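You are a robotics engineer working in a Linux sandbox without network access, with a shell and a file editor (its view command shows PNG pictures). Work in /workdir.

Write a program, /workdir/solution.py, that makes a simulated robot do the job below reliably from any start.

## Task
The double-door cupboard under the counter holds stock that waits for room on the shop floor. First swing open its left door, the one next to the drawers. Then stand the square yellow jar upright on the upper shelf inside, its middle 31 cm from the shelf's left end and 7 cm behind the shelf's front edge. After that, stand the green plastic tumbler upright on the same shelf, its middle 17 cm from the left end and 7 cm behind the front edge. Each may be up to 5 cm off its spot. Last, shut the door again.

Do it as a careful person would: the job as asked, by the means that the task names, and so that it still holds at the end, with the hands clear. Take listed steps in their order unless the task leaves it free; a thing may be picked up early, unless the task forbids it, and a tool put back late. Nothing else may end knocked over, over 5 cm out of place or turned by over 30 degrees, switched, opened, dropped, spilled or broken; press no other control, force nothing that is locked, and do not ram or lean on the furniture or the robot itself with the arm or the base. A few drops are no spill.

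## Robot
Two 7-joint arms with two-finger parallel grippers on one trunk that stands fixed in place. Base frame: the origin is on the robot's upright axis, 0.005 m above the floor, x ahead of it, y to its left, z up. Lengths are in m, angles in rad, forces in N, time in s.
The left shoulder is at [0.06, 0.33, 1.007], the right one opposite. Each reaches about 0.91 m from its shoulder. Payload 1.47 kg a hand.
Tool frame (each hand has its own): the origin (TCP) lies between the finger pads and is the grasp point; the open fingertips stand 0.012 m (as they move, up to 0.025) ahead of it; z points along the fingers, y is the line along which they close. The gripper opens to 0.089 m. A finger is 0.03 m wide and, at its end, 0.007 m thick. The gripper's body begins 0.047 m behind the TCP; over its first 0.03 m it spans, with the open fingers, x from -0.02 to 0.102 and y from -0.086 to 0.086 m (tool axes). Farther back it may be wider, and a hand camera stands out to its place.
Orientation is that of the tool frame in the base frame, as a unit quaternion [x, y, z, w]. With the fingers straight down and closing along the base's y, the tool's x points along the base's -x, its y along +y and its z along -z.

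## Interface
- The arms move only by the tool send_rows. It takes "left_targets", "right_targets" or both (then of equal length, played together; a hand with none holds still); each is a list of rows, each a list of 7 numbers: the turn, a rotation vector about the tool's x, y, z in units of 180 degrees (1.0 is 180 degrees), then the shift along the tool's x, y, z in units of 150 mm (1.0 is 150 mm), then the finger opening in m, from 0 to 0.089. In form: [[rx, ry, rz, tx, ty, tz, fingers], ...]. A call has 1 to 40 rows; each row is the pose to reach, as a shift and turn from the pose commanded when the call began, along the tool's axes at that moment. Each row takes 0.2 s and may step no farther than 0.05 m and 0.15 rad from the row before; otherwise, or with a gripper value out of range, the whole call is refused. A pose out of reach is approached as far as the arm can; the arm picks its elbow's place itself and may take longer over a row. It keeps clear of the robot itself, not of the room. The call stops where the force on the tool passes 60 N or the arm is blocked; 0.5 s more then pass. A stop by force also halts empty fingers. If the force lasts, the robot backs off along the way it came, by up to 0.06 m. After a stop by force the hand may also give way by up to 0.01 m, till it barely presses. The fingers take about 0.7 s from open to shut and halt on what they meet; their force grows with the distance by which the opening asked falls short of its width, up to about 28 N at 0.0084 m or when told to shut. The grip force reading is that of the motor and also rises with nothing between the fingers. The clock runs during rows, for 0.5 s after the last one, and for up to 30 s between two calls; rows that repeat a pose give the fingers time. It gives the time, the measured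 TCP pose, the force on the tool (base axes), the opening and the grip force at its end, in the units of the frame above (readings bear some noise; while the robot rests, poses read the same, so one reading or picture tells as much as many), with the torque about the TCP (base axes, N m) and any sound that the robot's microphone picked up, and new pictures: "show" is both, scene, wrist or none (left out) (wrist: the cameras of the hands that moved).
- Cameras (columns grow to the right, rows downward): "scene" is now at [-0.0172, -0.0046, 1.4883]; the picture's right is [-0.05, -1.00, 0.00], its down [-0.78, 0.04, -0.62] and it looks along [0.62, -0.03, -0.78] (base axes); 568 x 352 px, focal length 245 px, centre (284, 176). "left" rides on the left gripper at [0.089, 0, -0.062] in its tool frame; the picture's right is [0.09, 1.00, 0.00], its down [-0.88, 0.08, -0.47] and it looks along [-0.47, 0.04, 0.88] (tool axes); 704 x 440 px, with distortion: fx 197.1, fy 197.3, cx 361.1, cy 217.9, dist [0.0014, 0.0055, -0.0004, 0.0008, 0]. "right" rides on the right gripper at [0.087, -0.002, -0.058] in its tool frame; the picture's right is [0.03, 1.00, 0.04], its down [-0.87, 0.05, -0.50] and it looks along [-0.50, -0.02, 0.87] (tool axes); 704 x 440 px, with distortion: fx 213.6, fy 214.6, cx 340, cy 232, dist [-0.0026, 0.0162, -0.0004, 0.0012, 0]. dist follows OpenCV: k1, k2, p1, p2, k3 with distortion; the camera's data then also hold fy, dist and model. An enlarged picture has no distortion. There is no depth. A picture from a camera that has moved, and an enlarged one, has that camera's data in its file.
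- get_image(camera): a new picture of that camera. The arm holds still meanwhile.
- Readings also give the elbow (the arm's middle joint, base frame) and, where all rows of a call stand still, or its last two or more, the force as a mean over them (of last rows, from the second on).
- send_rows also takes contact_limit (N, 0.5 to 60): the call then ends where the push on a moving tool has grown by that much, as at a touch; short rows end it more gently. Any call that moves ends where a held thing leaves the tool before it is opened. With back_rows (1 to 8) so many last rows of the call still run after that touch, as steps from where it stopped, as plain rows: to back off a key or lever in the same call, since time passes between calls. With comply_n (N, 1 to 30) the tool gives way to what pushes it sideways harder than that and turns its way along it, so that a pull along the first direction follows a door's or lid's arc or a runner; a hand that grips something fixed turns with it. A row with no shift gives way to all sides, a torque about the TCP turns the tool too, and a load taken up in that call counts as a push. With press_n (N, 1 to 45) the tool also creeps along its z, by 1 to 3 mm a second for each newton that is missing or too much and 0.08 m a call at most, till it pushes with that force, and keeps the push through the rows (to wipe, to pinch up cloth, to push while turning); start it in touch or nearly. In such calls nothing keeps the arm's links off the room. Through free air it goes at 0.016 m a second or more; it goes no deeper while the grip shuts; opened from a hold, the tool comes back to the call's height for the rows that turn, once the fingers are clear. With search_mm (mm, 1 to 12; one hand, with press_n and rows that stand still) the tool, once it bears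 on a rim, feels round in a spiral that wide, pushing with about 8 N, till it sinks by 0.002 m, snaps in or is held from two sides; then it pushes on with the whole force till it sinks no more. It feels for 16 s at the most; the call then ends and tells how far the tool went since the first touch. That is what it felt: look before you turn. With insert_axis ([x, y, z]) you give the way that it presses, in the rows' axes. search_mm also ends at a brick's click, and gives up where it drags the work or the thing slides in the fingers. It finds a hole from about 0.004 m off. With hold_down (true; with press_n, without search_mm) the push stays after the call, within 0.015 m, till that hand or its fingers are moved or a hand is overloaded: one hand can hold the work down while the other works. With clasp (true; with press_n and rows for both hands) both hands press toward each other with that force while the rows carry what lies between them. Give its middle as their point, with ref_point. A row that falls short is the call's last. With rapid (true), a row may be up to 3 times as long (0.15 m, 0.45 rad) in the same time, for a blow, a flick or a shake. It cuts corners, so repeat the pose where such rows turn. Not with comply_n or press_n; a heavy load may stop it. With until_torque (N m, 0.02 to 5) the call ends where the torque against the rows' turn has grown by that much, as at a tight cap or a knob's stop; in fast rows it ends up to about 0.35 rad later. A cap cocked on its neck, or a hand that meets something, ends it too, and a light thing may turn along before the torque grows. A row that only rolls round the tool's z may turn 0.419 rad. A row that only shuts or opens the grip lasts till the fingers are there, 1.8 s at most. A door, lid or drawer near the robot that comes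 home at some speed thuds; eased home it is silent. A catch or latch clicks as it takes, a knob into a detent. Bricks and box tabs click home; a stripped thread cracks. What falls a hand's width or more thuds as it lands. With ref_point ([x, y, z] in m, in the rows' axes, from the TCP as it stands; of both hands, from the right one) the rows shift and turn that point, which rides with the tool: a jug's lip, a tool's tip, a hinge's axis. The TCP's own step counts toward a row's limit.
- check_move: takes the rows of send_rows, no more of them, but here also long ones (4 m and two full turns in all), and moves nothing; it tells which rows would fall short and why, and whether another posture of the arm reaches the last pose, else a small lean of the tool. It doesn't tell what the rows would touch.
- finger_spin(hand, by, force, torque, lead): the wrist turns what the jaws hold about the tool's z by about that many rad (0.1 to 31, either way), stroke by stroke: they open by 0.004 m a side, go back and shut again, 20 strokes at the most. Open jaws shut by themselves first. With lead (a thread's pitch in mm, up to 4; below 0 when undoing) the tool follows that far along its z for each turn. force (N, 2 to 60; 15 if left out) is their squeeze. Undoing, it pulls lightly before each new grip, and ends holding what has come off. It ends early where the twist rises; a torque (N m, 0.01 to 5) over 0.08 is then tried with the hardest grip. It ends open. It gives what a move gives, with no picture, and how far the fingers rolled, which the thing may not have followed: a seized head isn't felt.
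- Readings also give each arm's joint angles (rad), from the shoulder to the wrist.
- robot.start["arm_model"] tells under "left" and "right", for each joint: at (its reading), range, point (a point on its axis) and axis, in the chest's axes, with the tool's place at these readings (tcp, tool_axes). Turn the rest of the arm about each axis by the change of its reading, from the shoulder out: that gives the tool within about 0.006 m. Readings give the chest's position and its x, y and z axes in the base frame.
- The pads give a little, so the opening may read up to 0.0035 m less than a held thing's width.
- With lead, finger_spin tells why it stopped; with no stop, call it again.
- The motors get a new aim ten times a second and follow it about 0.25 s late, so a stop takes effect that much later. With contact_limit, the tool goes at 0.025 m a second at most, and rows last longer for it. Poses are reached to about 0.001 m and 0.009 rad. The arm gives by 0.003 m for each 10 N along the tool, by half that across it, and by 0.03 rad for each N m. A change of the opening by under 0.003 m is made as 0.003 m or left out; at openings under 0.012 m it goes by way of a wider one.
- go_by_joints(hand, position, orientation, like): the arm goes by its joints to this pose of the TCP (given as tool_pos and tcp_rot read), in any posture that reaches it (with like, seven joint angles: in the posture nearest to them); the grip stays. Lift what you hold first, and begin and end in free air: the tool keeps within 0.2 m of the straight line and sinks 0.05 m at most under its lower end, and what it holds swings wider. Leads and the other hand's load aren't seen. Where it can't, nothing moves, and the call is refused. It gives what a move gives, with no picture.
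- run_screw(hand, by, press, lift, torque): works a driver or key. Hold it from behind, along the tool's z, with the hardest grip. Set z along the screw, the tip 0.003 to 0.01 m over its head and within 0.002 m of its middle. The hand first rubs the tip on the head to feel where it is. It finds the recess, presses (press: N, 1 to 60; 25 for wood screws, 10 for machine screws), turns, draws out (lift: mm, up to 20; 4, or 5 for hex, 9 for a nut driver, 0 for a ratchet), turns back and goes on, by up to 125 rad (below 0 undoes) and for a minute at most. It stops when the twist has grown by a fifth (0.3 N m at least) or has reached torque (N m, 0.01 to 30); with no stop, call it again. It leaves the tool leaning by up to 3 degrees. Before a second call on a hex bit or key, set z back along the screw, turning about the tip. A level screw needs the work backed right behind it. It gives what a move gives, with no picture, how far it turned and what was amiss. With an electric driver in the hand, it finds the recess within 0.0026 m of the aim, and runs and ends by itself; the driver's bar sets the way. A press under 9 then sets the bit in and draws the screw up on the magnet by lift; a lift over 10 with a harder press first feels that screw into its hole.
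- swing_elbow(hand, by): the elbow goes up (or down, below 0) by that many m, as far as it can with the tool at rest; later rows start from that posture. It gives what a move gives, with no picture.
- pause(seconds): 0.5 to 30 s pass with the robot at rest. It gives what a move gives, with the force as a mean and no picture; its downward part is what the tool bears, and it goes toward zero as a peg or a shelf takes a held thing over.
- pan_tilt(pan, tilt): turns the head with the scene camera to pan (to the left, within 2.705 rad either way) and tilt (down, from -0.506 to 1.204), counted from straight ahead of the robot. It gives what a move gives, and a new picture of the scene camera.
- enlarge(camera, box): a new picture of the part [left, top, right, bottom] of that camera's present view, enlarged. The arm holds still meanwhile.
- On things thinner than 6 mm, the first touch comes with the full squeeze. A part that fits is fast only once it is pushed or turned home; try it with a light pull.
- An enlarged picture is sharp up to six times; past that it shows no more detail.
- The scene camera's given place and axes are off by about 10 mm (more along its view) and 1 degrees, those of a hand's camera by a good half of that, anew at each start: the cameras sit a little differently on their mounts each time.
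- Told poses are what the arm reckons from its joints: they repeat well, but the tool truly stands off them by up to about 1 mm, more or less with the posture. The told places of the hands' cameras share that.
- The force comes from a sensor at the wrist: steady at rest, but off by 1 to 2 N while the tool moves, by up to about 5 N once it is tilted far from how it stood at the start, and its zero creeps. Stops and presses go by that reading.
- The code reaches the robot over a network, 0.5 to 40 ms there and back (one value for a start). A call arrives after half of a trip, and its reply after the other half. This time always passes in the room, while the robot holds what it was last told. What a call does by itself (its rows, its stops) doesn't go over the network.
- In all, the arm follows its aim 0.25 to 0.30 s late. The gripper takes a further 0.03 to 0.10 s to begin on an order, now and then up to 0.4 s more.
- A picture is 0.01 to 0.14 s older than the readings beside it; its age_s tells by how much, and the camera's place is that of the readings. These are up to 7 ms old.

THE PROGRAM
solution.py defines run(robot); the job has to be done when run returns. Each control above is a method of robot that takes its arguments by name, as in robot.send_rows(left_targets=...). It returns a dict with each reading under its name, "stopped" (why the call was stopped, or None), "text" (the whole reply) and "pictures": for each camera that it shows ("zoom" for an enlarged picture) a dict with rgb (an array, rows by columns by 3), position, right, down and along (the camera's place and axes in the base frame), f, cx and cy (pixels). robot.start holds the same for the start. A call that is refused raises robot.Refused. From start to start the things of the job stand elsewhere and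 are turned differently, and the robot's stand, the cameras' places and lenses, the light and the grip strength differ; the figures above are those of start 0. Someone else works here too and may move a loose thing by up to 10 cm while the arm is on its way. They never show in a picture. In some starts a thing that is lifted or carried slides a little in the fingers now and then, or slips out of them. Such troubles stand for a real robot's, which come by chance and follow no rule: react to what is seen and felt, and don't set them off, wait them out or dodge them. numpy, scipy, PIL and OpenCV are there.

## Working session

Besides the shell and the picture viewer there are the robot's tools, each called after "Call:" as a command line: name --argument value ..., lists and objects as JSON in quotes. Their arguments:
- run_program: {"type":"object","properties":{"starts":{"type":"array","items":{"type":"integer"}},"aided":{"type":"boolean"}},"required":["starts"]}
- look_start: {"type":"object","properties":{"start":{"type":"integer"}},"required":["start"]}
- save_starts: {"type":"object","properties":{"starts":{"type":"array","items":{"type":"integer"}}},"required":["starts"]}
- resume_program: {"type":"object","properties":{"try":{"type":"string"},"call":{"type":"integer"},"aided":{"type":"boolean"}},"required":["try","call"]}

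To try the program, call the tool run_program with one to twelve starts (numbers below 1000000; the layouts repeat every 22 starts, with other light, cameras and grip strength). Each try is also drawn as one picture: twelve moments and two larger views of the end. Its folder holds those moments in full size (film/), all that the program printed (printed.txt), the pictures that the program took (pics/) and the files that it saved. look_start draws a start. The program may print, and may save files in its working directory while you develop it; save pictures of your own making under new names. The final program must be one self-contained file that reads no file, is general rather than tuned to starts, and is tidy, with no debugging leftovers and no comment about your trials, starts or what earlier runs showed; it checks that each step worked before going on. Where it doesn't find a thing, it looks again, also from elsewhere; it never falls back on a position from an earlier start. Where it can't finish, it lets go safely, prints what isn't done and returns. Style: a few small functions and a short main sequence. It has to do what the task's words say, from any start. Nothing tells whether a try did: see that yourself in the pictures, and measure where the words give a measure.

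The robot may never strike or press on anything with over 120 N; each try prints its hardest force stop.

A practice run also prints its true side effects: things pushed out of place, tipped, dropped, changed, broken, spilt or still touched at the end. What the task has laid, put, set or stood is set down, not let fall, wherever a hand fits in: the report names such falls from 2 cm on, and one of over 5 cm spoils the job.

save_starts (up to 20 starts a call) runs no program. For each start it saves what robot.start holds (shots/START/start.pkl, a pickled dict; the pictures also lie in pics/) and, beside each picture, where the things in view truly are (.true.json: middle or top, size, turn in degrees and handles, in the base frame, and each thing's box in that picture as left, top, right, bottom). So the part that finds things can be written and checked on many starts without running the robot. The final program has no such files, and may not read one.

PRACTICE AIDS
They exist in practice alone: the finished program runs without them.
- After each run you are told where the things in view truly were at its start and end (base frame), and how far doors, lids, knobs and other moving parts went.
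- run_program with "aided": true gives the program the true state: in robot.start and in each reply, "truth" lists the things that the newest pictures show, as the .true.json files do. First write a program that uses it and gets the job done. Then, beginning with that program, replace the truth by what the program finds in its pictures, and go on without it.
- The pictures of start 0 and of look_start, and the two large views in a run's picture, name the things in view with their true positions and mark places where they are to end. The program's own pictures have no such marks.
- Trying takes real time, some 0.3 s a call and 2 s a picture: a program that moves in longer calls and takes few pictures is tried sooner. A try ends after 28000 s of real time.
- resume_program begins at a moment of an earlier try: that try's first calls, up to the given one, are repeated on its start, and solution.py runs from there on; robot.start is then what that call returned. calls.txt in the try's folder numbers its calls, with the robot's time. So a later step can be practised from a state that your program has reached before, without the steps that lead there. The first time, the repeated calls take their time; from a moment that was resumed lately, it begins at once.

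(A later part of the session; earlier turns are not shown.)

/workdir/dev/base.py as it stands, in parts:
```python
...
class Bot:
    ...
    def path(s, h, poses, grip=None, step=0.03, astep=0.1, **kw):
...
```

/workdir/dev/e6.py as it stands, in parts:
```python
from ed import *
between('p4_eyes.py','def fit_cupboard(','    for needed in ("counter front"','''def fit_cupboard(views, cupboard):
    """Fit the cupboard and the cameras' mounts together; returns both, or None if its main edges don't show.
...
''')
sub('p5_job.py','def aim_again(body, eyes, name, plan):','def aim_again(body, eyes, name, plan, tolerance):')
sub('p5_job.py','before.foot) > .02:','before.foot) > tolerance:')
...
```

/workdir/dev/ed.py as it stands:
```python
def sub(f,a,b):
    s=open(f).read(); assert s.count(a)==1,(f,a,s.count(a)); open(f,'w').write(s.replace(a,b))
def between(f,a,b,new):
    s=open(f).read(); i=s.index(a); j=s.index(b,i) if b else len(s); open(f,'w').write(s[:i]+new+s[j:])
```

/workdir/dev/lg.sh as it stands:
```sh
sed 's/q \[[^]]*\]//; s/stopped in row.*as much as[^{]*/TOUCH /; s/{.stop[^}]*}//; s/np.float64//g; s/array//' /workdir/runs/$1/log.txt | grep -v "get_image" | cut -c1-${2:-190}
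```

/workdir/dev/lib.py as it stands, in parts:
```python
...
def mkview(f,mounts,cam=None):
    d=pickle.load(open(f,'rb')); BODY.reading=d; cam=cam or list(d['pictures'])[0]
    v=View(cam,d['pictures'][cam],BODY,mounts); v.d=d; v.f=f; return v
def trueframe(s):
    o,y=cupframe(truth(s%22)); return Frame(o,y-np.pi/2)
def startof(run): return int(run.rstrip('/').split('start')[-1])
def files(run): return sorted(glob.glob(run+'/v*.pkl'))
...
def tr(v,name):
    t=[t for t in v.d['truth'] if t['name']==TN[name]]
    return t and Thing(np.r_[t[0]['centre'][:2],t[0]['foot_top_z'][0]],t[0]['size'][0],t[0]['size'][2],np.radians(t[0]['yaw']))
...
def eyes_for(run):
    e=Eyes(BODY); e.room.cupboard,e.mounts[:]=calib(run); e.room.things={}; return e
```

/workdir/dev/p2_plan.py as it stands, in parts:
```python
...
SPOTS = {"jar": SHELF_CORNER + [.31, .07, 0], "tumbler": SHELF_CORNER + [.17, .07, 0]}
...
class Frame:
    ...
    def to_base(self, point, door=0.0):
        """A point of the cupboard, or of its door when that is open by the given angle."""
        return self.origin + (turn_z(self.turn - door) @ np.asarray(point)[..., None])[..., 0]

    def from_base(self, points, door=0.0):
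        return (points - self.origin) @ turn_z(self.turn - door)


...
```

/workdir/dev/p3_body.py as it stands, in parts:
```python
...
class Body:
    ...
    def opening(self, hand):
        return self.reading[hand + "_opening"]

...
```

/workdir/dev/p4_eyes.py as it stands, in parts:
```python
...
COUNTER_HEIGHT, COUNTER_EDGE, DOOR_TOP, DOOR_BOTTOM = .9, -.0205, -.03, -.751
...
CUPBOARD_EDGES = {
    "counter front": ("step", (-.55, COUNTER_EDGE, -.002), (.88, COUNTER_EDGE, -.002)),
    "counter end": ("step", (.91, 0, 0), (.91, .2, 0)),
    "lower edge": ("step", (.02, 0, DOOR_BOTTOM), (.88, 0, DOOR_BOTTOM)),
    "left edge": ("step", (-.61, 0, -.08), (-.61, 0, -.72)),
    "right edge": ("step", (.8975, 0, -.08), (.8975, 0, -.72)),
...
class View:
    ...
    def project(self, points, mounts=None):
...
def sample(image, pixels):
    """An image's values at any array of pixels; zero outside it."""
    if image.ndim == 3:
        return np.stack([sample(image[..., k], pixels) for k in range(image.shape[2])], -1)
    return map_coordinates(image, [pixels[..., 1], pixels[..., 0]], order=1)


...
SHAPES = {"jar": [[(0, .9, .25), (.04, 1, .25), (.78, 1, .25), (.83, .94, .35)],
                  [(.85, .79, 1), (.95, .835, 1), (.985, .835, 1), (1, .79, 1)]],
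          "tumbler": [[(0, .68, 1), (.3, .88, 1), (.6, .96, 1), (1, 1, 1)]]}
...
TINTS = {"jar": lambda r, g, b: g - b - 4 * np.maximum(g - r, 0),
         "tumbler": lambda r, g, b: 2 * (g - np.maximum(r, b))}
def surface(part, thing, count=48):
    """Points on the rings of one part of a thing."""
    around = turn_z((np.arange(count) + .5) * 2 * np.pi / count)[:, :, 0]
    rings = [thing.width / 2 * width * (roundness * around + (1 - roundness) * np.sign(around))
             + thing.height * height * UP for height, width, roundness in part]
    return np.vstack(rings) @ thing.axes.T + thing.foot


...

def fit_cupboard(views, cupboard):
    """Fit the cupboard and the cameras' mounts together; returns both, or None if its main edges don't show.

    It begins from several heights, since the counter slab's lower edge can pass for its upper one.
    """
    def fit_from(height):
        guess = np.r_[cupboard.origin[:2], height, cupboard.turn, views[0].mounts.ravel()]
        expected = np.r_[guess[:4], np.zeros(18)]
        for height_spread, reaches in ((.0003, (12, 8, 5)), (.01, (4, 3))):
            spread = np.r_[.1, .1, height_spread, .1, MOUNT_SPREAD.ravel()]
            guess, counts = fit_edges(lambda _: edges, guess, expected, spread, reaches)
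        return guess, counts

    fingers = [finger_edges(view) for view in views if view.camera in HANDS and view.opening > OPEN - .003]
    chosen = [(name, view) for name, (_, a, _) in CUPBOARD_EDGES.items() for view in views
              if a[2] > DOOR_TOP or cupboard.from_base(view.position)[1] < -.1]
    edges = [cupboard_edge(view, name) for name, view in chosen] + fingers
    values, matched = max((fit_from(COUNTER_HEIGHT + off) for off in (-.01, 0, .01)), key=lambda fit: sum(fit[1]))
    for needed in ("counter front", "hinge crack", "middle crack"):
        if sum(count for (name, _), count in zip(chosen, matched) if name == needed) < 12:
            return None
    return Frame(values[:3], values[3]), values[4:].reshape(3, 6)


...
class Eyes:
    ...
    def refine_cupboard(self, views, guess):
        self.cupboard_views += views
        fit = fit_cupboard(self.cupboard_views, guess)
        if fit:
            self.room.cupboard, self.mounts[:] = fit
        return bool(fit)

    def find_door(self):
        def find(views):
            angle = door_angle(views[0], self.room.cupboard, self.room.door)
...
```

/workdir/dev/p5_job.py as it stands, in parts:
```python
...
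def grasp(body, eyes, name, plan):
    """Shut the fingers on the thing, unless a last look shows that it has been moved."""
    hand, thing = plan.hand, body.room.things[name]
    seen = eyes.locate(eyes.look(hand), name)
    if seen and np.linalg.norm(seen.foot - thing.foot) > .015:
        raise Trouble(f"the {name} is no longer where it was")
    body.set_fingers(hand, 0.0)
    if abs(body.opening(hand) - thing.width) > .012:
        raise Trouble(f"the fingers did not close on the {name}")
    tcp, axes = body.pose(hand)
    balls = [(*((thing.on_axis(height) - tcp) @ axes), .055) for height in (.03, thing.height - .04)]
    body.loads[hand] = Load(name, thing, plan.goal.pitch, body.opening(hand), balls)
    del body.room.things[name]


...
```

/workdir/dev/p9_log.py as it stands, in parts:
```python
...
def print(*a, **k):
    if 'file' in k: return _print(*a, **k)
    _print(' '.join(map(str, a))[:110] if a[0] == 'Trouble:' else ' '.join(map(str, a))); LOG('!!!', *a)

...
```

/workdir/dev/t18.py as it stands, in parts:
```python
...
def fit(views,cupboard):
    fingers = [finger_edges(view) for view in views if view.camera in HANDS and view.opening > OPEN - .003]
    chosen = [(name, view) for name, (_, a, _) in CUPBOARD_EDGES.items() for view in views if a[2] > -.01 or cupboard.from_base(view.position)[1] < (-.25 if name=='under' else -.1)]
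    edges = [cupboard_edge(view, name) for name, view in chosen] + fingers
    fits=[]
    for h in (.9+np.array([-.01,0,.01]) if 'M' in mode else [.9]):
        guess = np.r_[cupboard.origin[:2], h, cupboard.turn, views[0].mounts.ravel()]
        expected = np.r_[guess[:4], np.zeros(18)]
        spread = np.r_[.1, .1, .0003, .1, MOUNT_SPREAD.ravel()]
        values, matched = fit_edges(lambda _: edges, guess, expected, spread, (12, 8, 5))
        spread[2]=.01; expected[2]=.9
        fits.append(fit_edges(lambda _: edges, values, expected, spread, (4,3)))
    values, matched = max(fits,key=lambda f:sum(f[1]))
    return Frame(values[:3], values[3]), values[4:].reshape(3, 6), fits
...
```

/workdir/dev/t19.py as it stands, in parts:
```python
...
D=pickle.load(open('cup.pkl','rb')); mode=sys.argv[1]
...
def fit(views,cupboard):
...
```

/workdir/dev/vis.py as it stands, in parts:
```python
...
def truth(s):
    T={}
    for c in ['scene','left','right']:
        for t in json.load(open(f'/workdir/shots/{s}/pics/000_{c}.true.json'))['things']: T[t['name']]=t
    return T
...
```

Call:
run_program --starts '[70,73,74,75,76,77,78,79,80,81,82,83]' --aided true

```text
start 70: the program ran to its end; ended at 849 s after 479 calls; force stops 0; side effects: green cup tipped; green cup was dropped, not set down; picture: runs/020_start70/film.png
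truly, at the start (base frame, m): left double base unit door middle [0.617, -0.414, 0.517], turned to 0.0 degrees (shut 0.0, open 108.0); square jar middle [0.457, -0.806, 0.969], turned -152.0 degrees; plastic tumbler middle [0.644, -0.548, 0.963], turned -31.0 degrees
truly, at the end (base frame, m): left double base unit door middle [0.619, -0.095, 0.517], turned to 90.6 degrees (shut 0.0, open 108.0); square jar middle [0.602, -0.556, 0.589], turned 134.0 degrees; top double base unit shelf top [0.648, -0.778, 0.527], turned -137.0 degrees; plastic tumbler middle [0.884, -0.154, 0.04], turned -17.0 degrees
truly, parts that move: left double base unit door turns from 0 (shut) to 108 (open) degrees: 0 at the start, 0 to 90.6 on the way, 90.6 at the end; right double base unit door turns from 0 (shut) to 108 (open) degrees: 0 at the start, 0 to 0 on the way, 0 at the end; shop scale tare button slides from 0 (shut) to 2 (open) mm: -0 at the start, -0 to -0 on the way, -0 at the end
Trouble: stopped in row 4 (right hand): the held thing left the tool; the commanded pose is now the measured o
Trouble: the tumbler is not to be seen
Trouble: the tumbler is not to be seen
Trouble: the tumbler is not to be seen
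Trouble: the tumbler is not to be seen
Trouble: the tumbler is not to be seen
Trouble: the tumbler is not to be seen
Trouble: the tumbler is not to be seen
Trouble: the tumbler is not to be seen
Trouble: the tumbler is not to be seen
Not done: stand the tumbler on the shelf; make sure that the jar is still on its spot; shut the door

start 73: the program ran to its end; ended at 264 s after 135 calls; force stops 0; side effects: none; picture: runs/020_start73/film.png
truly, at the start (base frame, m): left double base unit door middle [0.663, 0.183, 0.51], turned to 0.0 degrees (shut 0.0, open 108.0); square jar middle [0.843, -0.2, 0.956], turned -96.0 degrees; plastic tumbler middle [0.673, 0.318, 0.958], turned 32.0 degrees
truly, at the end (base frame, m): left double base unit door middle [0.663, 0.183, 0.51], turned to -0.0 degrees (shut 0.0, open 108.0); square jar middle [0.754, 0.074, 0.576], turned -90.0 degrees; top double base unit shelf top [0.946, -0.048, 0.519], turned -91.0 degrees; plastic tumbler middle [0.755, 0.214, 0.578], turned 29.0 degrees
truly, parts that move: left double base unit door turns from 0 (shut) to 108 (open) degrees: 0 at the start, 0 to 89.9 on the way, -0 at the end; right double base unit door turns from 0 (shut) to 108 (open) degrees: 0 at the start, 0 to 0 on the way, 0 at the end; shop scale tare button slides from 0 (shut) to 2 (open) mm: -0 at the start, -0 to -0 on the way, -0 at the end

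start 74: the program ran to its end; ended at 262 s after 144 calls; force stops 0; side effects: none; picture: runs/020_start74/film.png
truly, at the start (base frame, m): left double base unit door middle [0.625, -0.239, 0.506], turned to 0.0 degrees (shut 0.0, open 108.0); square jar middle [0.655, -0.555, 0.951], turned -73.0 degrees; plastic tumbler middle [0.767, -0.202, 0.946], turned -100.0 degrees
truly, at the end (base frame, m): left double base unit door middle [0.625, -0.239, 0.506], turned to -0.0 degrees (shut 0.0, open 108.0); square jar middle [0.624, -0.381, 0.571], turned -132.0 degrees; top double base unit shelf top [0.686, -0.6, 0.515], turned -133.0 degrees; plastic tumbler middle [0.719, -0.28, 0.566], turned -159.0 degrees
truly, parts that move: left double base unit door turns from 0 (shut) to 108 (open) degrees: 0 at the start, 0 to 90.2 on the way, -0 at the end; right double base unit door turns from 0 (shut) to 108 (open) degrees: 0 at the start, 0 to 0 on the way, 0 at the end; shop scale tare button slides from 0 (shut) to 2 (open) mm: -0 at the start, -0 to -0 on the way, -0 at the end

start 75: the program ran to its end; ended at 268 s after 138 calls; force stops 0; side effects: none; picture: runs/020_start75/film.png
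truly, at the start (base frame, m): left double base unit door middle [0.68, -0.045, 0.515], turned to 0.0 degrees (shut 0.0, open 108.0); square jar middle [0.88, -0.255, 0.965], turned -103.0 degrees; plastic tumbler middle [0.844, 0.137, 0.96], turned -9.0 degrees
truly, at the end (base frame, m): left double base unit door middle [0.68, -0.045, 0.515], turned to -0.0 degrees (shut 0.0, open 108.0); square jar middle [0.779, -0.148, 0.585], turned -83.0 degrees; plastic tumbler middle [0.774, -0.009, 0.58], turned 11.0 degrees
truly, parts that move: left double base unit door turns from 0 (shut) to 108 (open) degrees: 0 at the start, 0 to 89.9 on the way, -0 at the end; right double base unit door turns from 0 (shut) to 108 (open) degrees: 0 at the start, 0 to 0 on the way, 0 at the end; shop scale tare button slides from 0 (shut) to 2 (open) mm: -0 at the start, -0 to -0 on the way, -0 at the end; top drawer slides from 0 (shut) to 475 (open) mm: 0 at the start, 0 to 0 on the way, 0 at the end

start 76: the program ran to its end; ended at 276 s after 158 calls; force stops 0; side effects: none; picture: runs/020_start76/film.png
truly, at the start (base frame, m): left double base unit door middle [0.722, 0.035, 0.52], turned to 0.0 degrees (shut 0.0, open 108.0); square jar middle [0.794, -0.389, 0.966], turned 134.0 degrees; plastic tumbler middle [0.781, 0.019, 0.969], turned 49.0 degrees
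truly, at the end (base frame, m): left double base unit door middle [0.722, 0.035, 0.52], turned to -0.0 degrees (shut 0.0, open 108.0); square jar middle [0.811, -0.077, 0.586], turned 75.0 degrees; top double base unit shelf top [0.998, -0.204, 0.53], turned -93.0 degrees; plastic tumbler middle [0.818, 0.062, 0.589], turned 76.0 degrees
truly, parts that move: left double base unit door turns from 0 (shut) to 108 (open) degrees: 0 at the start, 0 to 89.8 on the way, -0 at the end; right double base unit door turns from 0 (shut) to 108 (open) degrees: 0 at the start, 0 to 0 on the way, 0 at the end; shop scale tare button slides from 0 (shut) to 2 (open) mm: -0 at the start, -0 to -0 on the way, -0 at the end

start 77: the program ran to its end; ended at 275 s after 151 calls; force stops 0; side effects: none; picture: runs/020_start77/film.png
truly, at the start (base frame, m): left double base unit door middle [0.624, -0.203, 0.511], turned to 0.0 degrees (shut 0.0, open 108.0); square jar middle [0.617, -0.477, 0.956], turned 153.0 degrees; plastic tumbler middle [0.766, -0.173, 0.958], turned 92.0 degrees
truly, at the end (base frame, m): left double base unit door middle [0.624, -0.203, 0.511], turned to -0.0 degrees (shut 0.0, open 108.0); square jar middle [0.628, -0.349, 0.576], turned 51.0 degrees; top double base unit shelf top [0.698, -0.561, 0.52], turned -130.0 degrees; plastic tumbler middle [0.719, -0.24, 0.578], turned 28.0 degrees
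truly, parts that move: left double base unit door turns from 0 (shut) to 108 (open) degrees: 0 at the start, 0 to 90 on the way, -0 at the end; right double base unit door turns from 0 (shut) to 108 (open) degrees: 0 at the start, 0 to 0 on the way, 0 at the end; shop scale tare button slides from 0 (shut) to 2 (open) mm: -0 at the start, -0 to -0 on the way, -0 at the end

start 78: the program ran to its end; ended at 445 s after 266 calls; force stops 0; side effects: none; picture: runs/020_start78/film.png
truly, at the start (base frame, m): left double base unit door middle [0.54, -0.459, 0.519], turned to 0.0 degrees (shut 0.0, open 108.0); square jar middle [0.507, -0.808, 0.965], turned 130.0 degrees; plastic tumbler middle [0.663, -0.679, 0.96], turned 22.0 degrees
truly, at the end (base frame, m): left double base unit door middle [0.498, -0.142, 0.519], turned to 91.0 degrees (shut 0.0, open 108.0); square jar middle [0.545, -0.601, 0.585], turned 128.0 degrees; top double base unit shelf top [0.621, -0.815, 0.528], turned -129.0 degrees; plastic tumbler middle [0.667, -0.679, 0.96], turned 22.0 degrees
truly, parts that move: left double base unit door turns from 0 (shut) to 108 (open) degrees: 0 at the start, 0 to 91 on the way, 91 at the end; right double base unit door turns from 0 (shut) to 108 (open) degrees: 0 at the start, 0 to 0 on the way, 0 at the end; shop scale tare button slides from 0 (shut) to 2 (open) mm: -0 at the start, -0 to -0 on the way, -0 at the end
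Trouble: the jar is no longer where it was
Trouble: the fingers did not close on the tumbler
Trouble: the fingers did not close on the tumbler
Trouble: the fingers did not close on the tumbler
Trouble: the fingers did not close on the tumbler
Trouble: the fingers did not close on the tumbler
Trouble: the fingers did not close on the tumbler
Trouble: the fingers did not close on the tumbler
Trouble: the fingers did not close on the tumbler
Trouble: the fingers did not close on the tumbler
Trouble: the fingers did not close on the tumbler
Not done: stand the tumbler on the shelf; make sure that the jar is still on its spot; shut the door

start 79: the program ran to its end; ended at 290 s after 174 calls; force stops 0; side effects: none; picture: runs/020_start79/film.png
truly, at the start (base frame, m): left double base unit door middle [0.713, -0.15, 0.512], turned to 0.0 degrees (shut 0.0, open 108.0); square jar middle [0.536, -0.522, 0.964], turned -47.0 degrees; plastic tumbler middle [0.661, -0.296, 0.955], turned 27.0 degrees
truly, at the end (base frame, m): left double base unit door middle [0.713, -0.15, 0.512], turned to -0.0 degrees (shut 0.0, open 108.0); square jar middle [0.709, -0.293, 0.584], turned -142.0 degrees; top double base unit shelf top [0.769, -0.511, 0.522], turned -133.0 degrees; plastic tumbler middle [0.805, -0.192, 0.575], turned -15.0 degrees
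truly, parts that move: left double base unit door turns from 0 (shut) to 108 (open) degrees: 0 at the start, 0 to 90.1 on the way, -0 at the end; right double base unit door turns from 0 (shut) to 108 (open) degrees: 0 at the start, 0 to 0 on the way, 0 at the end; shop scale tare button slides from 0 (shut) to 2 (open) mm: -0 at the start, -0 to -0 on the way, -0 at the end

start 80: the program ran to its end; ended at 258 s after 131 calls; force stops 0; side effects: none; picture: runs/020_start80/film.png
truly, at the start (base frame, m): left double base unit door middle [0.644, 0.011, 0.508], turned to 0.0 degrees (shut 0.0, open 108.0); square jar middle [0.734, -0.334, 0.956], turned -137.0 degrees; plastic tumbler middle [0.775, 0.156, 0.954], turned 13.0 degrees
truly, at the end (base frame, m): left double base unit door middle [0.644, 0.011, 0.508], turned to -0.0 degrees (shut 0.0, open 108.0); square jar middle [0.736, -0.099, 0.576], turned -176.0 degrees; top double base unit shelf top [0.924, -0.224, 0.518], turned -92.0 degrees; plastic tumbler middle [0.742, 0.041, 0.574], turned 21.0 degrees
truly, parts that move: left double base unit door turns from 0 (shut) to 108 (open) degrees: 0 at the start, 0 to 89.7 on the way, -0 at the end; right double base unit door turns from 0 (shut) to 108 (open) degrees: 0 at the start, 0 to 0 on the way, 0 at the end; shop scale tare button slides from 0 (shut) to 2 (open) mm: -0 at the start, -0 to -0 on the way, -0 at the end; top drawer slides from 0 (shut) to 475 (open) mm: 0 at the start, 0 to 0 on the way, 0 at the end

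start 81: the program ran to its end; ended at 290 s after 158 calls; force stops 0; side effects: none; picture: runs/020_start81/film.png
truly, at the start (base frame, m): left double base unit door middle [0.672, -0.036, 0.507], turned to 0.0 degrees (shut 0.0, open 108.0); square jar middle [0.662, -0.284, 0.954], turned 105.0 degrees; plastic tumbler middle [0.796, -0.147, 0.95], turned 31.0 degrees
truly, at the end (base frame, m): left double base unit door middle [0.672, -0.036, 0.507], turned to -0.0 degrees (shut 0.0, open 108.0); square jar middle [0.679, -0.177, 0.574], turned 154.0 degrees; top double base unit shelf top [0.751, -0.393, 0.516], turned -130.0 degrees; plastic tumbler middle [0.767, -0.069, 0.57], turned -12.0 degrees; shop scale tare button middle [0.52, -0.643, 0.96], slid to -0.0 (shut 0.0, open 0.002)
truly, parts that move: left double base unit door turns from 0 (shut) to 108 (open) degrees: 0 at the start, 0 to 90.7 on the way, -0 at the end; shop scale tare button slides from 0 (shut) to 2 (open) mm: -0 at the start, -0 to -0 on the way, -0 at the end; right double base unit door turns from 0 (shut) to 108 (open) degrees: 0 at the start, 0 to 0 on the way, 0 at the end

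start 82: the program ran to its end; ended at 263 s after 148 calls; force stops 0; side effects: none; picture: runs/020_start82/film.png
truly, at the start (base frame, m): left double base unit door middle [0.659, -0.027, 0.502], turned to 0.0 degrees (shut 0.0, open 108.0); square jar middle [0.692, -0.341, 0.948], turned -51.0 degrees; plastic tumbler middle [0.681, -0.112, 0.95], turned 20.0 degrees
truly, at the end (base frame, m): left double base unit door middle [0.659, -0.027, 0.502], turned to -0.0 degrees (shut 0.0, open 108.0); square jar middle [0.746, -0.14, 0.568], turned -92.0 degrees; plastic tumbler middle [0.758, -0.003, 0.57], turned -17.0 degrees
truly, parts that move: left double base unit door turns from 0 (shut) to 108 (open) degrees: 0 at the start, 0 to 89.7 on the way, -0 at the end; right double base unit door turns from 0 (shut) to 108 (open) degrees: 0 at the start, 0 to 0 on the way, 0 at the end; shop scale tare button slides from 0 (shut) to 2 (open) mm: -0 at the start, -0 to -0 on the way, -0 at the end

start 83: the program ran to its end; ended at 300 s after 166 calls; force stops 0; side effects: none; picture: runs/020_start83/film.png
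truly, at the start (base frame, m): left double base unit door middle [0.597, -0.266, 0.501], turned to 0.0 degrees (shut 0.0, open 108.0); square jar middle [0.427, -0.482, 0.949], turned -115.0 degrees; plastic tumbler middle [0.741, -0.162, 0.942], turned -62.0 degrees; shop scale tare button middle [0.392, -0.841, 0.955], slid to -0.0 (shut 0.0, open 0.002); sunflower jug middle [0.838, -0.431, 0.966], turned -89.0 degrees
truly, at the end (base frame, m): left double base unit door middle [0.597, -0.266, 0.501], turned to -0.0 degrees (shut 0.0, open 108.0); square jar middle [0.584, -0.408, 0.569], turned 134.0 degrees; top double base unit shelf top [0.633, -0.629, 0.511], turned -136.0 degrees; plastic tumbler middle [0.686, -0.311, 0.562], turned -137.0 degrees
truly, parts that move: left double base unit door turns from 0 (shut) to 108 (open) degrees: 0 at the start, 0 to 89.9 on the way, -0 at the end; shop scale tare button slides from 0 (shut) to 2 (open) mm: -0 at the start, -0 to -0 on the way, -0 at the end; right double base unit door turns from 0 (shut) to 108 (open) degrees: 0 at the start, 0 to 0 on the way, 0 at the end; top drawer slides from 0 (shut) to 475 (open) mm: 0 at the start, 0 to 0 on the way, 0 at the end
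Trouble: the jar is no longer where it was
```

```bash
cd /workdir/dev; f(){ sh lg.sh $1 300 | grep -v "fit_thing\|route\|follow" | sed 's/door [0-9.]*//; s/ s \[[^]]*\] t0//; s/stow.//; s/put_down.travel.//; s/stopped.*commanded/LEFT/'; }; f 020_start70 | awk '/grasp\/set_fingers/{n++} n>=2' | head -18 | cut -c1-170; echo; f 020_start78 | grep -B7 -m1 "did not close" | cut -c1-190; python3 - <<'E'
from lib import *
out=[]
for r in sorted(glob.glob('/workdir/runs/0*_start*')):
    if int(os.path.basename(r)[:3])<17: continue
    s=startof(r); g=[l for l in open(r+'/log.txt') if 'grasp/set_fingers' in l]; T=truth(s%22)['plastic tumbler']
    o=float(re.search(r' o ([\d.]+)',g[-1])[1]); z=eval(re.search(r'\[[^]]*\]',g[-1])[0])[2]
    out.append('%d:w%d h%d d%d o%.0f'%(s,T['size'][0]*1000,T['size'][2]*1000,(T['foot_top_z'][1]-z)*1000,(o-T['size'][0])*1000))
print('; '.join(out))
E
```

```text
107 185.4 pick_up/grasp/set_fingers r [0.6361, -0.5454, 0.9864]  F [-0.8, 0.4, 0.4] o 0.0719 27.8     p [0.644, -0.549, 0.963] t0
108 187.4 pick_up/trace/glide r [0.6354, -0.5458, 1.0484]  F [-0.9, 0.1, 0.0] o 0.0715 1.0     p [0.643, -0.549, 1.026] t0
109 189.5 trace/glide r [0.6437, -0.4626, 1.0409]  F [-0.8, 0.2, -0.1] o 0.0719 27.6     p [0.653, -0.465, 1.018] t1
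110 190.5 trace/go r [0.6441, -0.4635, 1.0412]  F [-0.8, 0.4, 0.2] o 0.0719 28.0  dq 0.17    p [0.653, -0.465, 1.018] t0
111 192.6 trace/glide r [0.6422, -0.3814, 1.0384]  F [-0.9, -0.3, 5.4] o 0.0708 27.9     p [0.661, -0.383, 0.964] t1
112 193.7 trace/go r [0.6422, -0.3814, 1.0384]  F [-0.6, 0.3, 5.2] o 0.0708 27.7  dq 0.34    p [0.661, -0.383, 0.964] t1
113 195.0 trace/glide r [0.6281, -0.3037, 1.035]  F [-3.4, 1.7, 13.0] o 0.0704 27.4     p [0.655, -0.302, 0.962] t8
114 196.3 trace/go r [0.6273, -0.3026, 1.0348]  F [-3.2, 2.7, 10.0] o 0.0704 26.8  dq 0.51    p [0.655, -0.302, 0.962] t8
115 197.9 travel/travel/trace/glide r [0.6202, -0.2752, 0.9825]  F [-0.6, 0.5, 0.1] o 0.0704 27.2     p [0.647, -0.271, 0.91] t8
116 198.9 travel/travel/trace/go r [0.6209, -0.2732, 0.9906]  F [-1.3, 0.3, 0.2] o 0.0704 27.6  dq 0.01    p [0.649, -0.269, 0.919] t10
117 200.5 travel/travel/trace/glide r [0.6072, -0.2442, 0.9476]  F [-1.0, 0.6, 0.3] o 0.068 27.5     p [0.636, -0.24, 0.873] t7
118 201.4 travel/travel/trace/go r [0.6072, -0.2456, 0.9485]  F [-0.5, 0.6, 0.1] o 0.068 27.1  dq 0.07    p [0.636, -0.241, 0.874] t7
119 202.8 travel/travel/trace/glide r [0.6079, -0.246, 0.8838]  F [-0.4, 0.7, 0.3] o 0.068 27.6     p [0.631, -0.241, 0.807] t5
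120 203.9 travel/travel/trace/glide r [0.605, -0.2507, 0.8377]  F [-1.0, 0.4, 0.1] o 0.068 27.4     p [0.628, -0.248, 0.761] t5
121 205.0 travel/travel/trace/go r [0.6055, -0.2504, 0.8382]  F [-0.7, 1.0, -0.2] o 0.068 26.8  dq 0.02    p [0.629, -0.248, 0.762] t5
122 205.9 travel/travel/trace/glide r [0.6084, -0.2517, 0.8244]  F [-0.8, 0.5, -0.1] o 0.068 27.5     p [0.637, -0.255, 0.749] t7
123 206.8 travel/travel/trace/go r [0.6086, -0.251, 0.8235]  F [-0.7, 0.2, 0.0] o 0.068 27.0  dq 0.03    p [0.637, -0.253, 0.749] t7
124 208.6 travel/travel/trace/glide r [0.6126, -0.2688, 0.7661]  F [-0.7, 0.5, 0.5] o 0.0 20.1  LEFT pose is now the measured o

    locate ('tumbler', (([ 0.667, -0.68 ,  0.887]), (0.081), (0.1126), (62.8))) 0.3s
115 214.1 pick_up/trace/glide r [0.6359, -0.6615, 0.9679]  F [-0.1, 0.0, 0.5] o 0.0888 0.0     p [0.663, -0.679, 0.96] t0
116 216.1 pick_up/trace/glide r [0.6577, -0.6754, 0.9677]  F [-0.5, 0.4, 0.4] o 0.0888 0.0     p [0.663, -0.679, 0.96] t0
    locate ('tumbler', (([ 0.666, -0.679,  0.888]), (0.0827), (0.1163), (64.1))) 0.4s
118 217.8 pick_up/grasp/set_fingers r [0.6578, -0.6749, 0.9685]  F [0.2, 0.3, 2.8] o 0.0689 21.9     p [0.664, -0.679, 0.96] t0
119 218.9 pick_up/set_fingers r [0.658, -0.6754, 0.9677]  F [-0.1, 0.6, 0.1] o 0.0883 0.0     p [0.664, -0.679, 0.96] t0
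120 223.7 pick_up/shift/glide r [0.6584, -0.675, 1.0489]  F [-0.1, 0.2, 0.3] o 0.0883 0.1     p [0.664, -0.679, 0.96] t0
!!! Trouble: the fingers did not close on the tumbler
45:w77 h117 d33 o-6; 46:w76 h118 d32 o-5; 47:w82 h106 d30 o-6; 48:w76 h113 d33 o-4; 49:w78 h108 d34 o-7; 50:w83 h110 d30 o-4; 51:w75 h117 d31 o-6; 52:w85 h102 d30 o-7; 53:w78 h111 d31 o-7; 54:w81 h119 d32 o-7; 55:w86 h115 d32 o-5; 56:w74 h103 d33 o-4; 57:w78 h106 d32 o-4; 58:w80 h114 d32 o-5; 59:w76 h107 d32 o-3; 60:w77 h118 d30 o-3; 61:w74 h102 d34 o-6; 62:w76 h118 d31 o-4; 63:w77 h113 d31 o-4; 64:w78 h112 d31 o-4; 65:w79 h117 d30 o-5; 66:w77 h105 d32 o-6; 63:w77 h113 d31 o-4; 66:w77 h105 d32 o-6; 67:w77 h117 d34 o-6; 68:w76 h118 d32 o-5; 69:w82 h106 d30 o-4; 70:w76 h113 d43 o-6; 71:w78 h108 d32 o-6; 72:w83 h110 d31 o-5; 70:w76 h113 d33 o-4; 73:w75 h117 d35 o-7; 74:w85 h102 d33 o-7; 75:w78 h111 d31 o-6; 76:w81 h119 d31 o-7; 77:w86 h115 d34 o-6; 78:w74 h103 d41 o-5; 79:w78 h106 d30 o-4; 80:w80 h114 d32 o-5; 81:w76 h107 d33 o-3; 82:w77 h118 d32 o-7; 83:w74 h102 d34 o-6
```

```bash
cd /workdir/dev; python3 t17.py | head -1; grep refine_cup /workdir/runs/020_start78/log.txt | cut -c1-90; sed -e 's/np.array(\[-.01,0,.01\])/np.array([-.01,0,.01])/' -e '/^out=/,$d' t18.py > t19.py; cat >> t19.py <<'E'
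for s in (78,70):
    fs,m,o,t=D[s]; m=m.copy(); V=[mkview(f,m) for f in fs]; T=trueframe(s)
    F=fit(V[:3],Frame(o,t))[2]; print(mode,s,T.origin,[(np.int32(T.from_base(f[0][:3])*1000).tolist(),int(sum(f[1]))) for f in F])
    if mode=='M' and s==78:
        L=[]
        for k in (0,2):
            v=V[k]; c=np.int32(v.project(T.to_base([0,0,0]))); im=np.uint8(v.d['pictures'][v.camera]['rgb'])[max(c[1]-50,0):,max(c[0]-110,0):][:100,:200]
            L.append(cv2.resize(im,(700,350),interpolation=cv2.INTER_CUBIC))
        cv2.imwrite('m.png',np.hstack(L)[...,::-1])
E
python3 t19.py M > d0.txt 2>&1 & python3 t19.py ML > d1.txt 2>&1; wait; cat d0.txt d1.txt
```

```text
58
    refine_cupboard (True, Frame(origin=array([ 0.679, -0.287,  0.887]), turn=np.float64(-
    refine_cupboard (True, Frame(origin=array([ 0.675, -0.281,  0.908]), turn=np.float64(-
M 78 [ 0.675 -0.28   0.909] [([3, 7, -20], 369), ([2, 0, 0], 362), ([2, 0, 0], 361)]
M 70 [ 0.776 -0.256  0.907] [([0, 2, -19], 375), ([1, 2, -19], 374), ([0, 0, -1], 396)]
ML 78 [ 0.675 -0.28   0.909] [([2, 0, 0], 408), ([2, 0, 0], 408), ([2, 0, 0], 406)]
ML 70 [ 0.776 -0.256  0.907] [([0, 2, -19], 403), ([0, 0, -1], 440), ([0, 0, -1], 439)]
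```

View /workdir/dev/m.png

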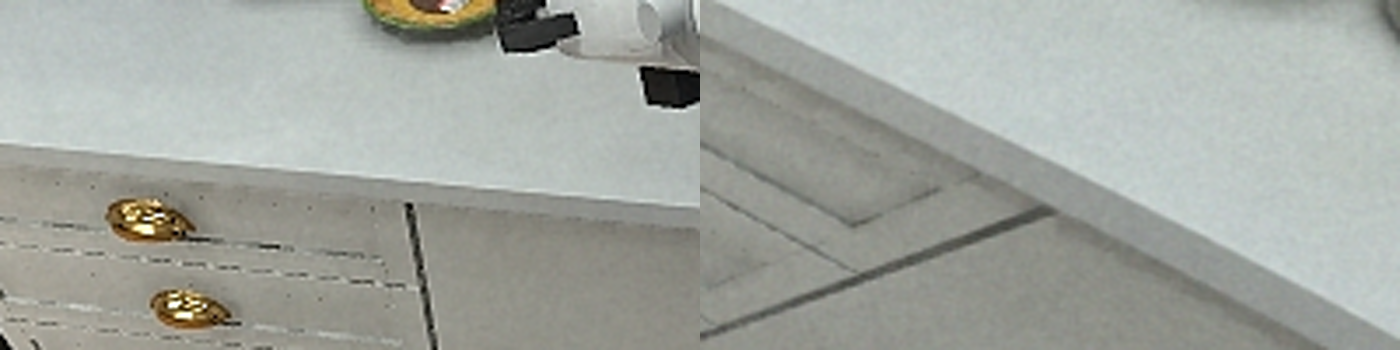

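```bash
cd /workdir/dev; cat > e7.py <<'E'
from ed import *
sub('p4_eyes.py','''    "counter end":''','''    "counter underside": ("step", (-.55, COUNTER_EDGE, -.028), (.88, COUNTER_EDGE, -.028)),
    "counter end":''')
sub('p4_eyes.py','''    chosen = [(name, view) for name, (_, a, _) in CUPBOARD_EDGES.items() for view in views
              if a[2] > DOOR_TOP or cupboard.from_base(view.position)[1] < -.1]
''','''    standoff = {"counter front": -1, "counter end": -1, "counter underside": .25}
    chosen = [(name, view) for name in CUPBOARD_EDGES for view in views
              if -cupboard.from_base(view.position)[1] > standoff.get(name, .1)]
''')
sub('p4_eyes.py','''    values, matched = max((fit_from(COUNTER_HEIGHT + off) for off in (-.01, 0, .01)), key=lambda fit: sum(fit[1]))
''','''    fits = [fit_from(COUNTER_HEIGHT + off) for off in (-.01, 0, .01)]
    values, matched = max(fits, key=lambda fit: sum(fit[1]) - ((fit[0][2] - COUNTER_HEIGHT) / .003) ** 2)
''')
sub('p4_eyes.py','''            self.room.cupboard, self.mounts[:] = fit
''','''            self.room.cupboard, self.mounts[:] = fit
            self.sizes.clear()
            for thing in self.room.things.values():
                thing.foot = self.room.cupboard.to_base(guess.from_base(thing.foot))
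''')
sub('p4_eyes.py','''def fit_cupboard(views, cupboard):''','''def mouth(name, thing):
    """Points round the inside of a thing's rim."""
    return surface([(1, .8 * SHAPES[name][-1][-1][1], 1)], thing)


def bare_share(view, name, points):
    """The share of some points of the tool frame where a picture is bright but lacks the thing's colour."""
    tcp, axes = view.tool
    pixels = view.project(tcp + points @ axes.T)
    shade = sample(view.shade, pixels[sample(view.free, pixels) > .99])
    return ((TINTS[name](*shade.T) < .25) & (shade.min(1) > np.log(60))).sum() / max(len(shade), 1)


def fit_cupboard(views, cupboard):''')
sub('p5_job.py','if abs(body.opening(hand) - thing.width) > .012:','if not -.016 < body.opening(hand) - thing.width < .012:')
E
python3 e7.py; cat > t20.py <<'E'
from lib import *
R={(n,k):[] for n in SPOTS for k in ('held','slid')}
for r in sorted(glob.glob('/workdir/runs/0*_start*')):
    if int(os.path.basename(r)[:3])<17: continue
    e=eyes_for(r); F=files(r); W=[l.split()[:2] for l in open(r+'/log.txt') if 'get_image' in l]
    for i,(c,w) in enumerate(W):
        if not w.endswith('grasp/look'): continue
        v,u=[mkview(glob.glob(r+'/v%03d_*'%int(a[0]))[0],e.mounts) for a in (W[i],W[i-1])]
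        for n in SPOTS:
            t=tr(v,n)
            if t and np.linalg.norm(t.foot[:2]-v.tool[0][:2])<.03:
                p=(mouth(n,t)-v.tool[0])@v.tool[1]; R[n,'held'].append(bare_share(v,n,p)); R[n,'slid'].append(bare_share(u,n,p))
for k in R: print(k,len(R[k]),np.percentile(R[k],[0,10,50,90,100]))
E
python3 t20.py > d1.txt 2>&1 & python3 t18.py A > d0.txt 2>&1; wait; cat d0.txt d1.txt
```

```text
Still running in the background as job /tmp/bash_jobs.1000/6369bbf5a695 (pid 7094).
```

```bash
cd /workdir/dev; cat d0.txt d1.txt
```

```text
A rms [1.3 2.4 1.2 0.7 1.2 1.3] 43:[-1, -1, 1, 1, -4, 4] 52:[2, 1, 2, 1, -1, 5] 61:[0, -16, 4, 0, -3, -1] 70:[1, 0, -2, 1, 0, -2] 79:[-4, -1, 1, 0, -1, -1]
('jar', 'held') 44 [0. 0. 0. 0. 0.]
('jar', 'slid') 44 [0.705 0.737 0.862 0.993 1.   ]
('tumbler', 'held') 51 [0.    0.128 0.316 0.41  0.486]
('tumbler', 'slid') 51 [0.769 0.925 1.    1.    1.   ]
```

```bash
cd /workdir/dev; cat > t21.py <<'E'
from lib import *
L=[]
for r in sorted(glob.glob('/workdir/runs/020_start7[3-6]')):
    e=eyes_for(r); W=[l.split()[:2] for l in open(r+'/log.txt') if 'get_image' in l]
    i=[i for i,(c,w) in enumerate(W) if w.endswith('grasp/look')][-1]
    v,u=[mkview(glob.glob(r+'/v%03d_*'%int(a[0]))[0],e.mounts) for a in (W[i],W[i-1])]
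    p=(mouth('tumbler',tr(v,'tumbler'))-v.tool[0])@v.tool[1]; col=[]
    for w in (v,u):
        im=np.uint8(w.rgb).copy()
        for a in w.project(w.tool[0]+p@w.tool[1].T): cv2.circle(im,tuple(np.int32(a).tolist()),3,(255,0,0),-1)
        col.append(cv2.resize(im,(352,220),interpolation=cv2.INTER_AREA))
    L.append(np.vstack(col))
cv2.imwrite('m.png',np.hstack(L)[...,::-1])
E
python3 t21.py
```

```text
(no output)
```

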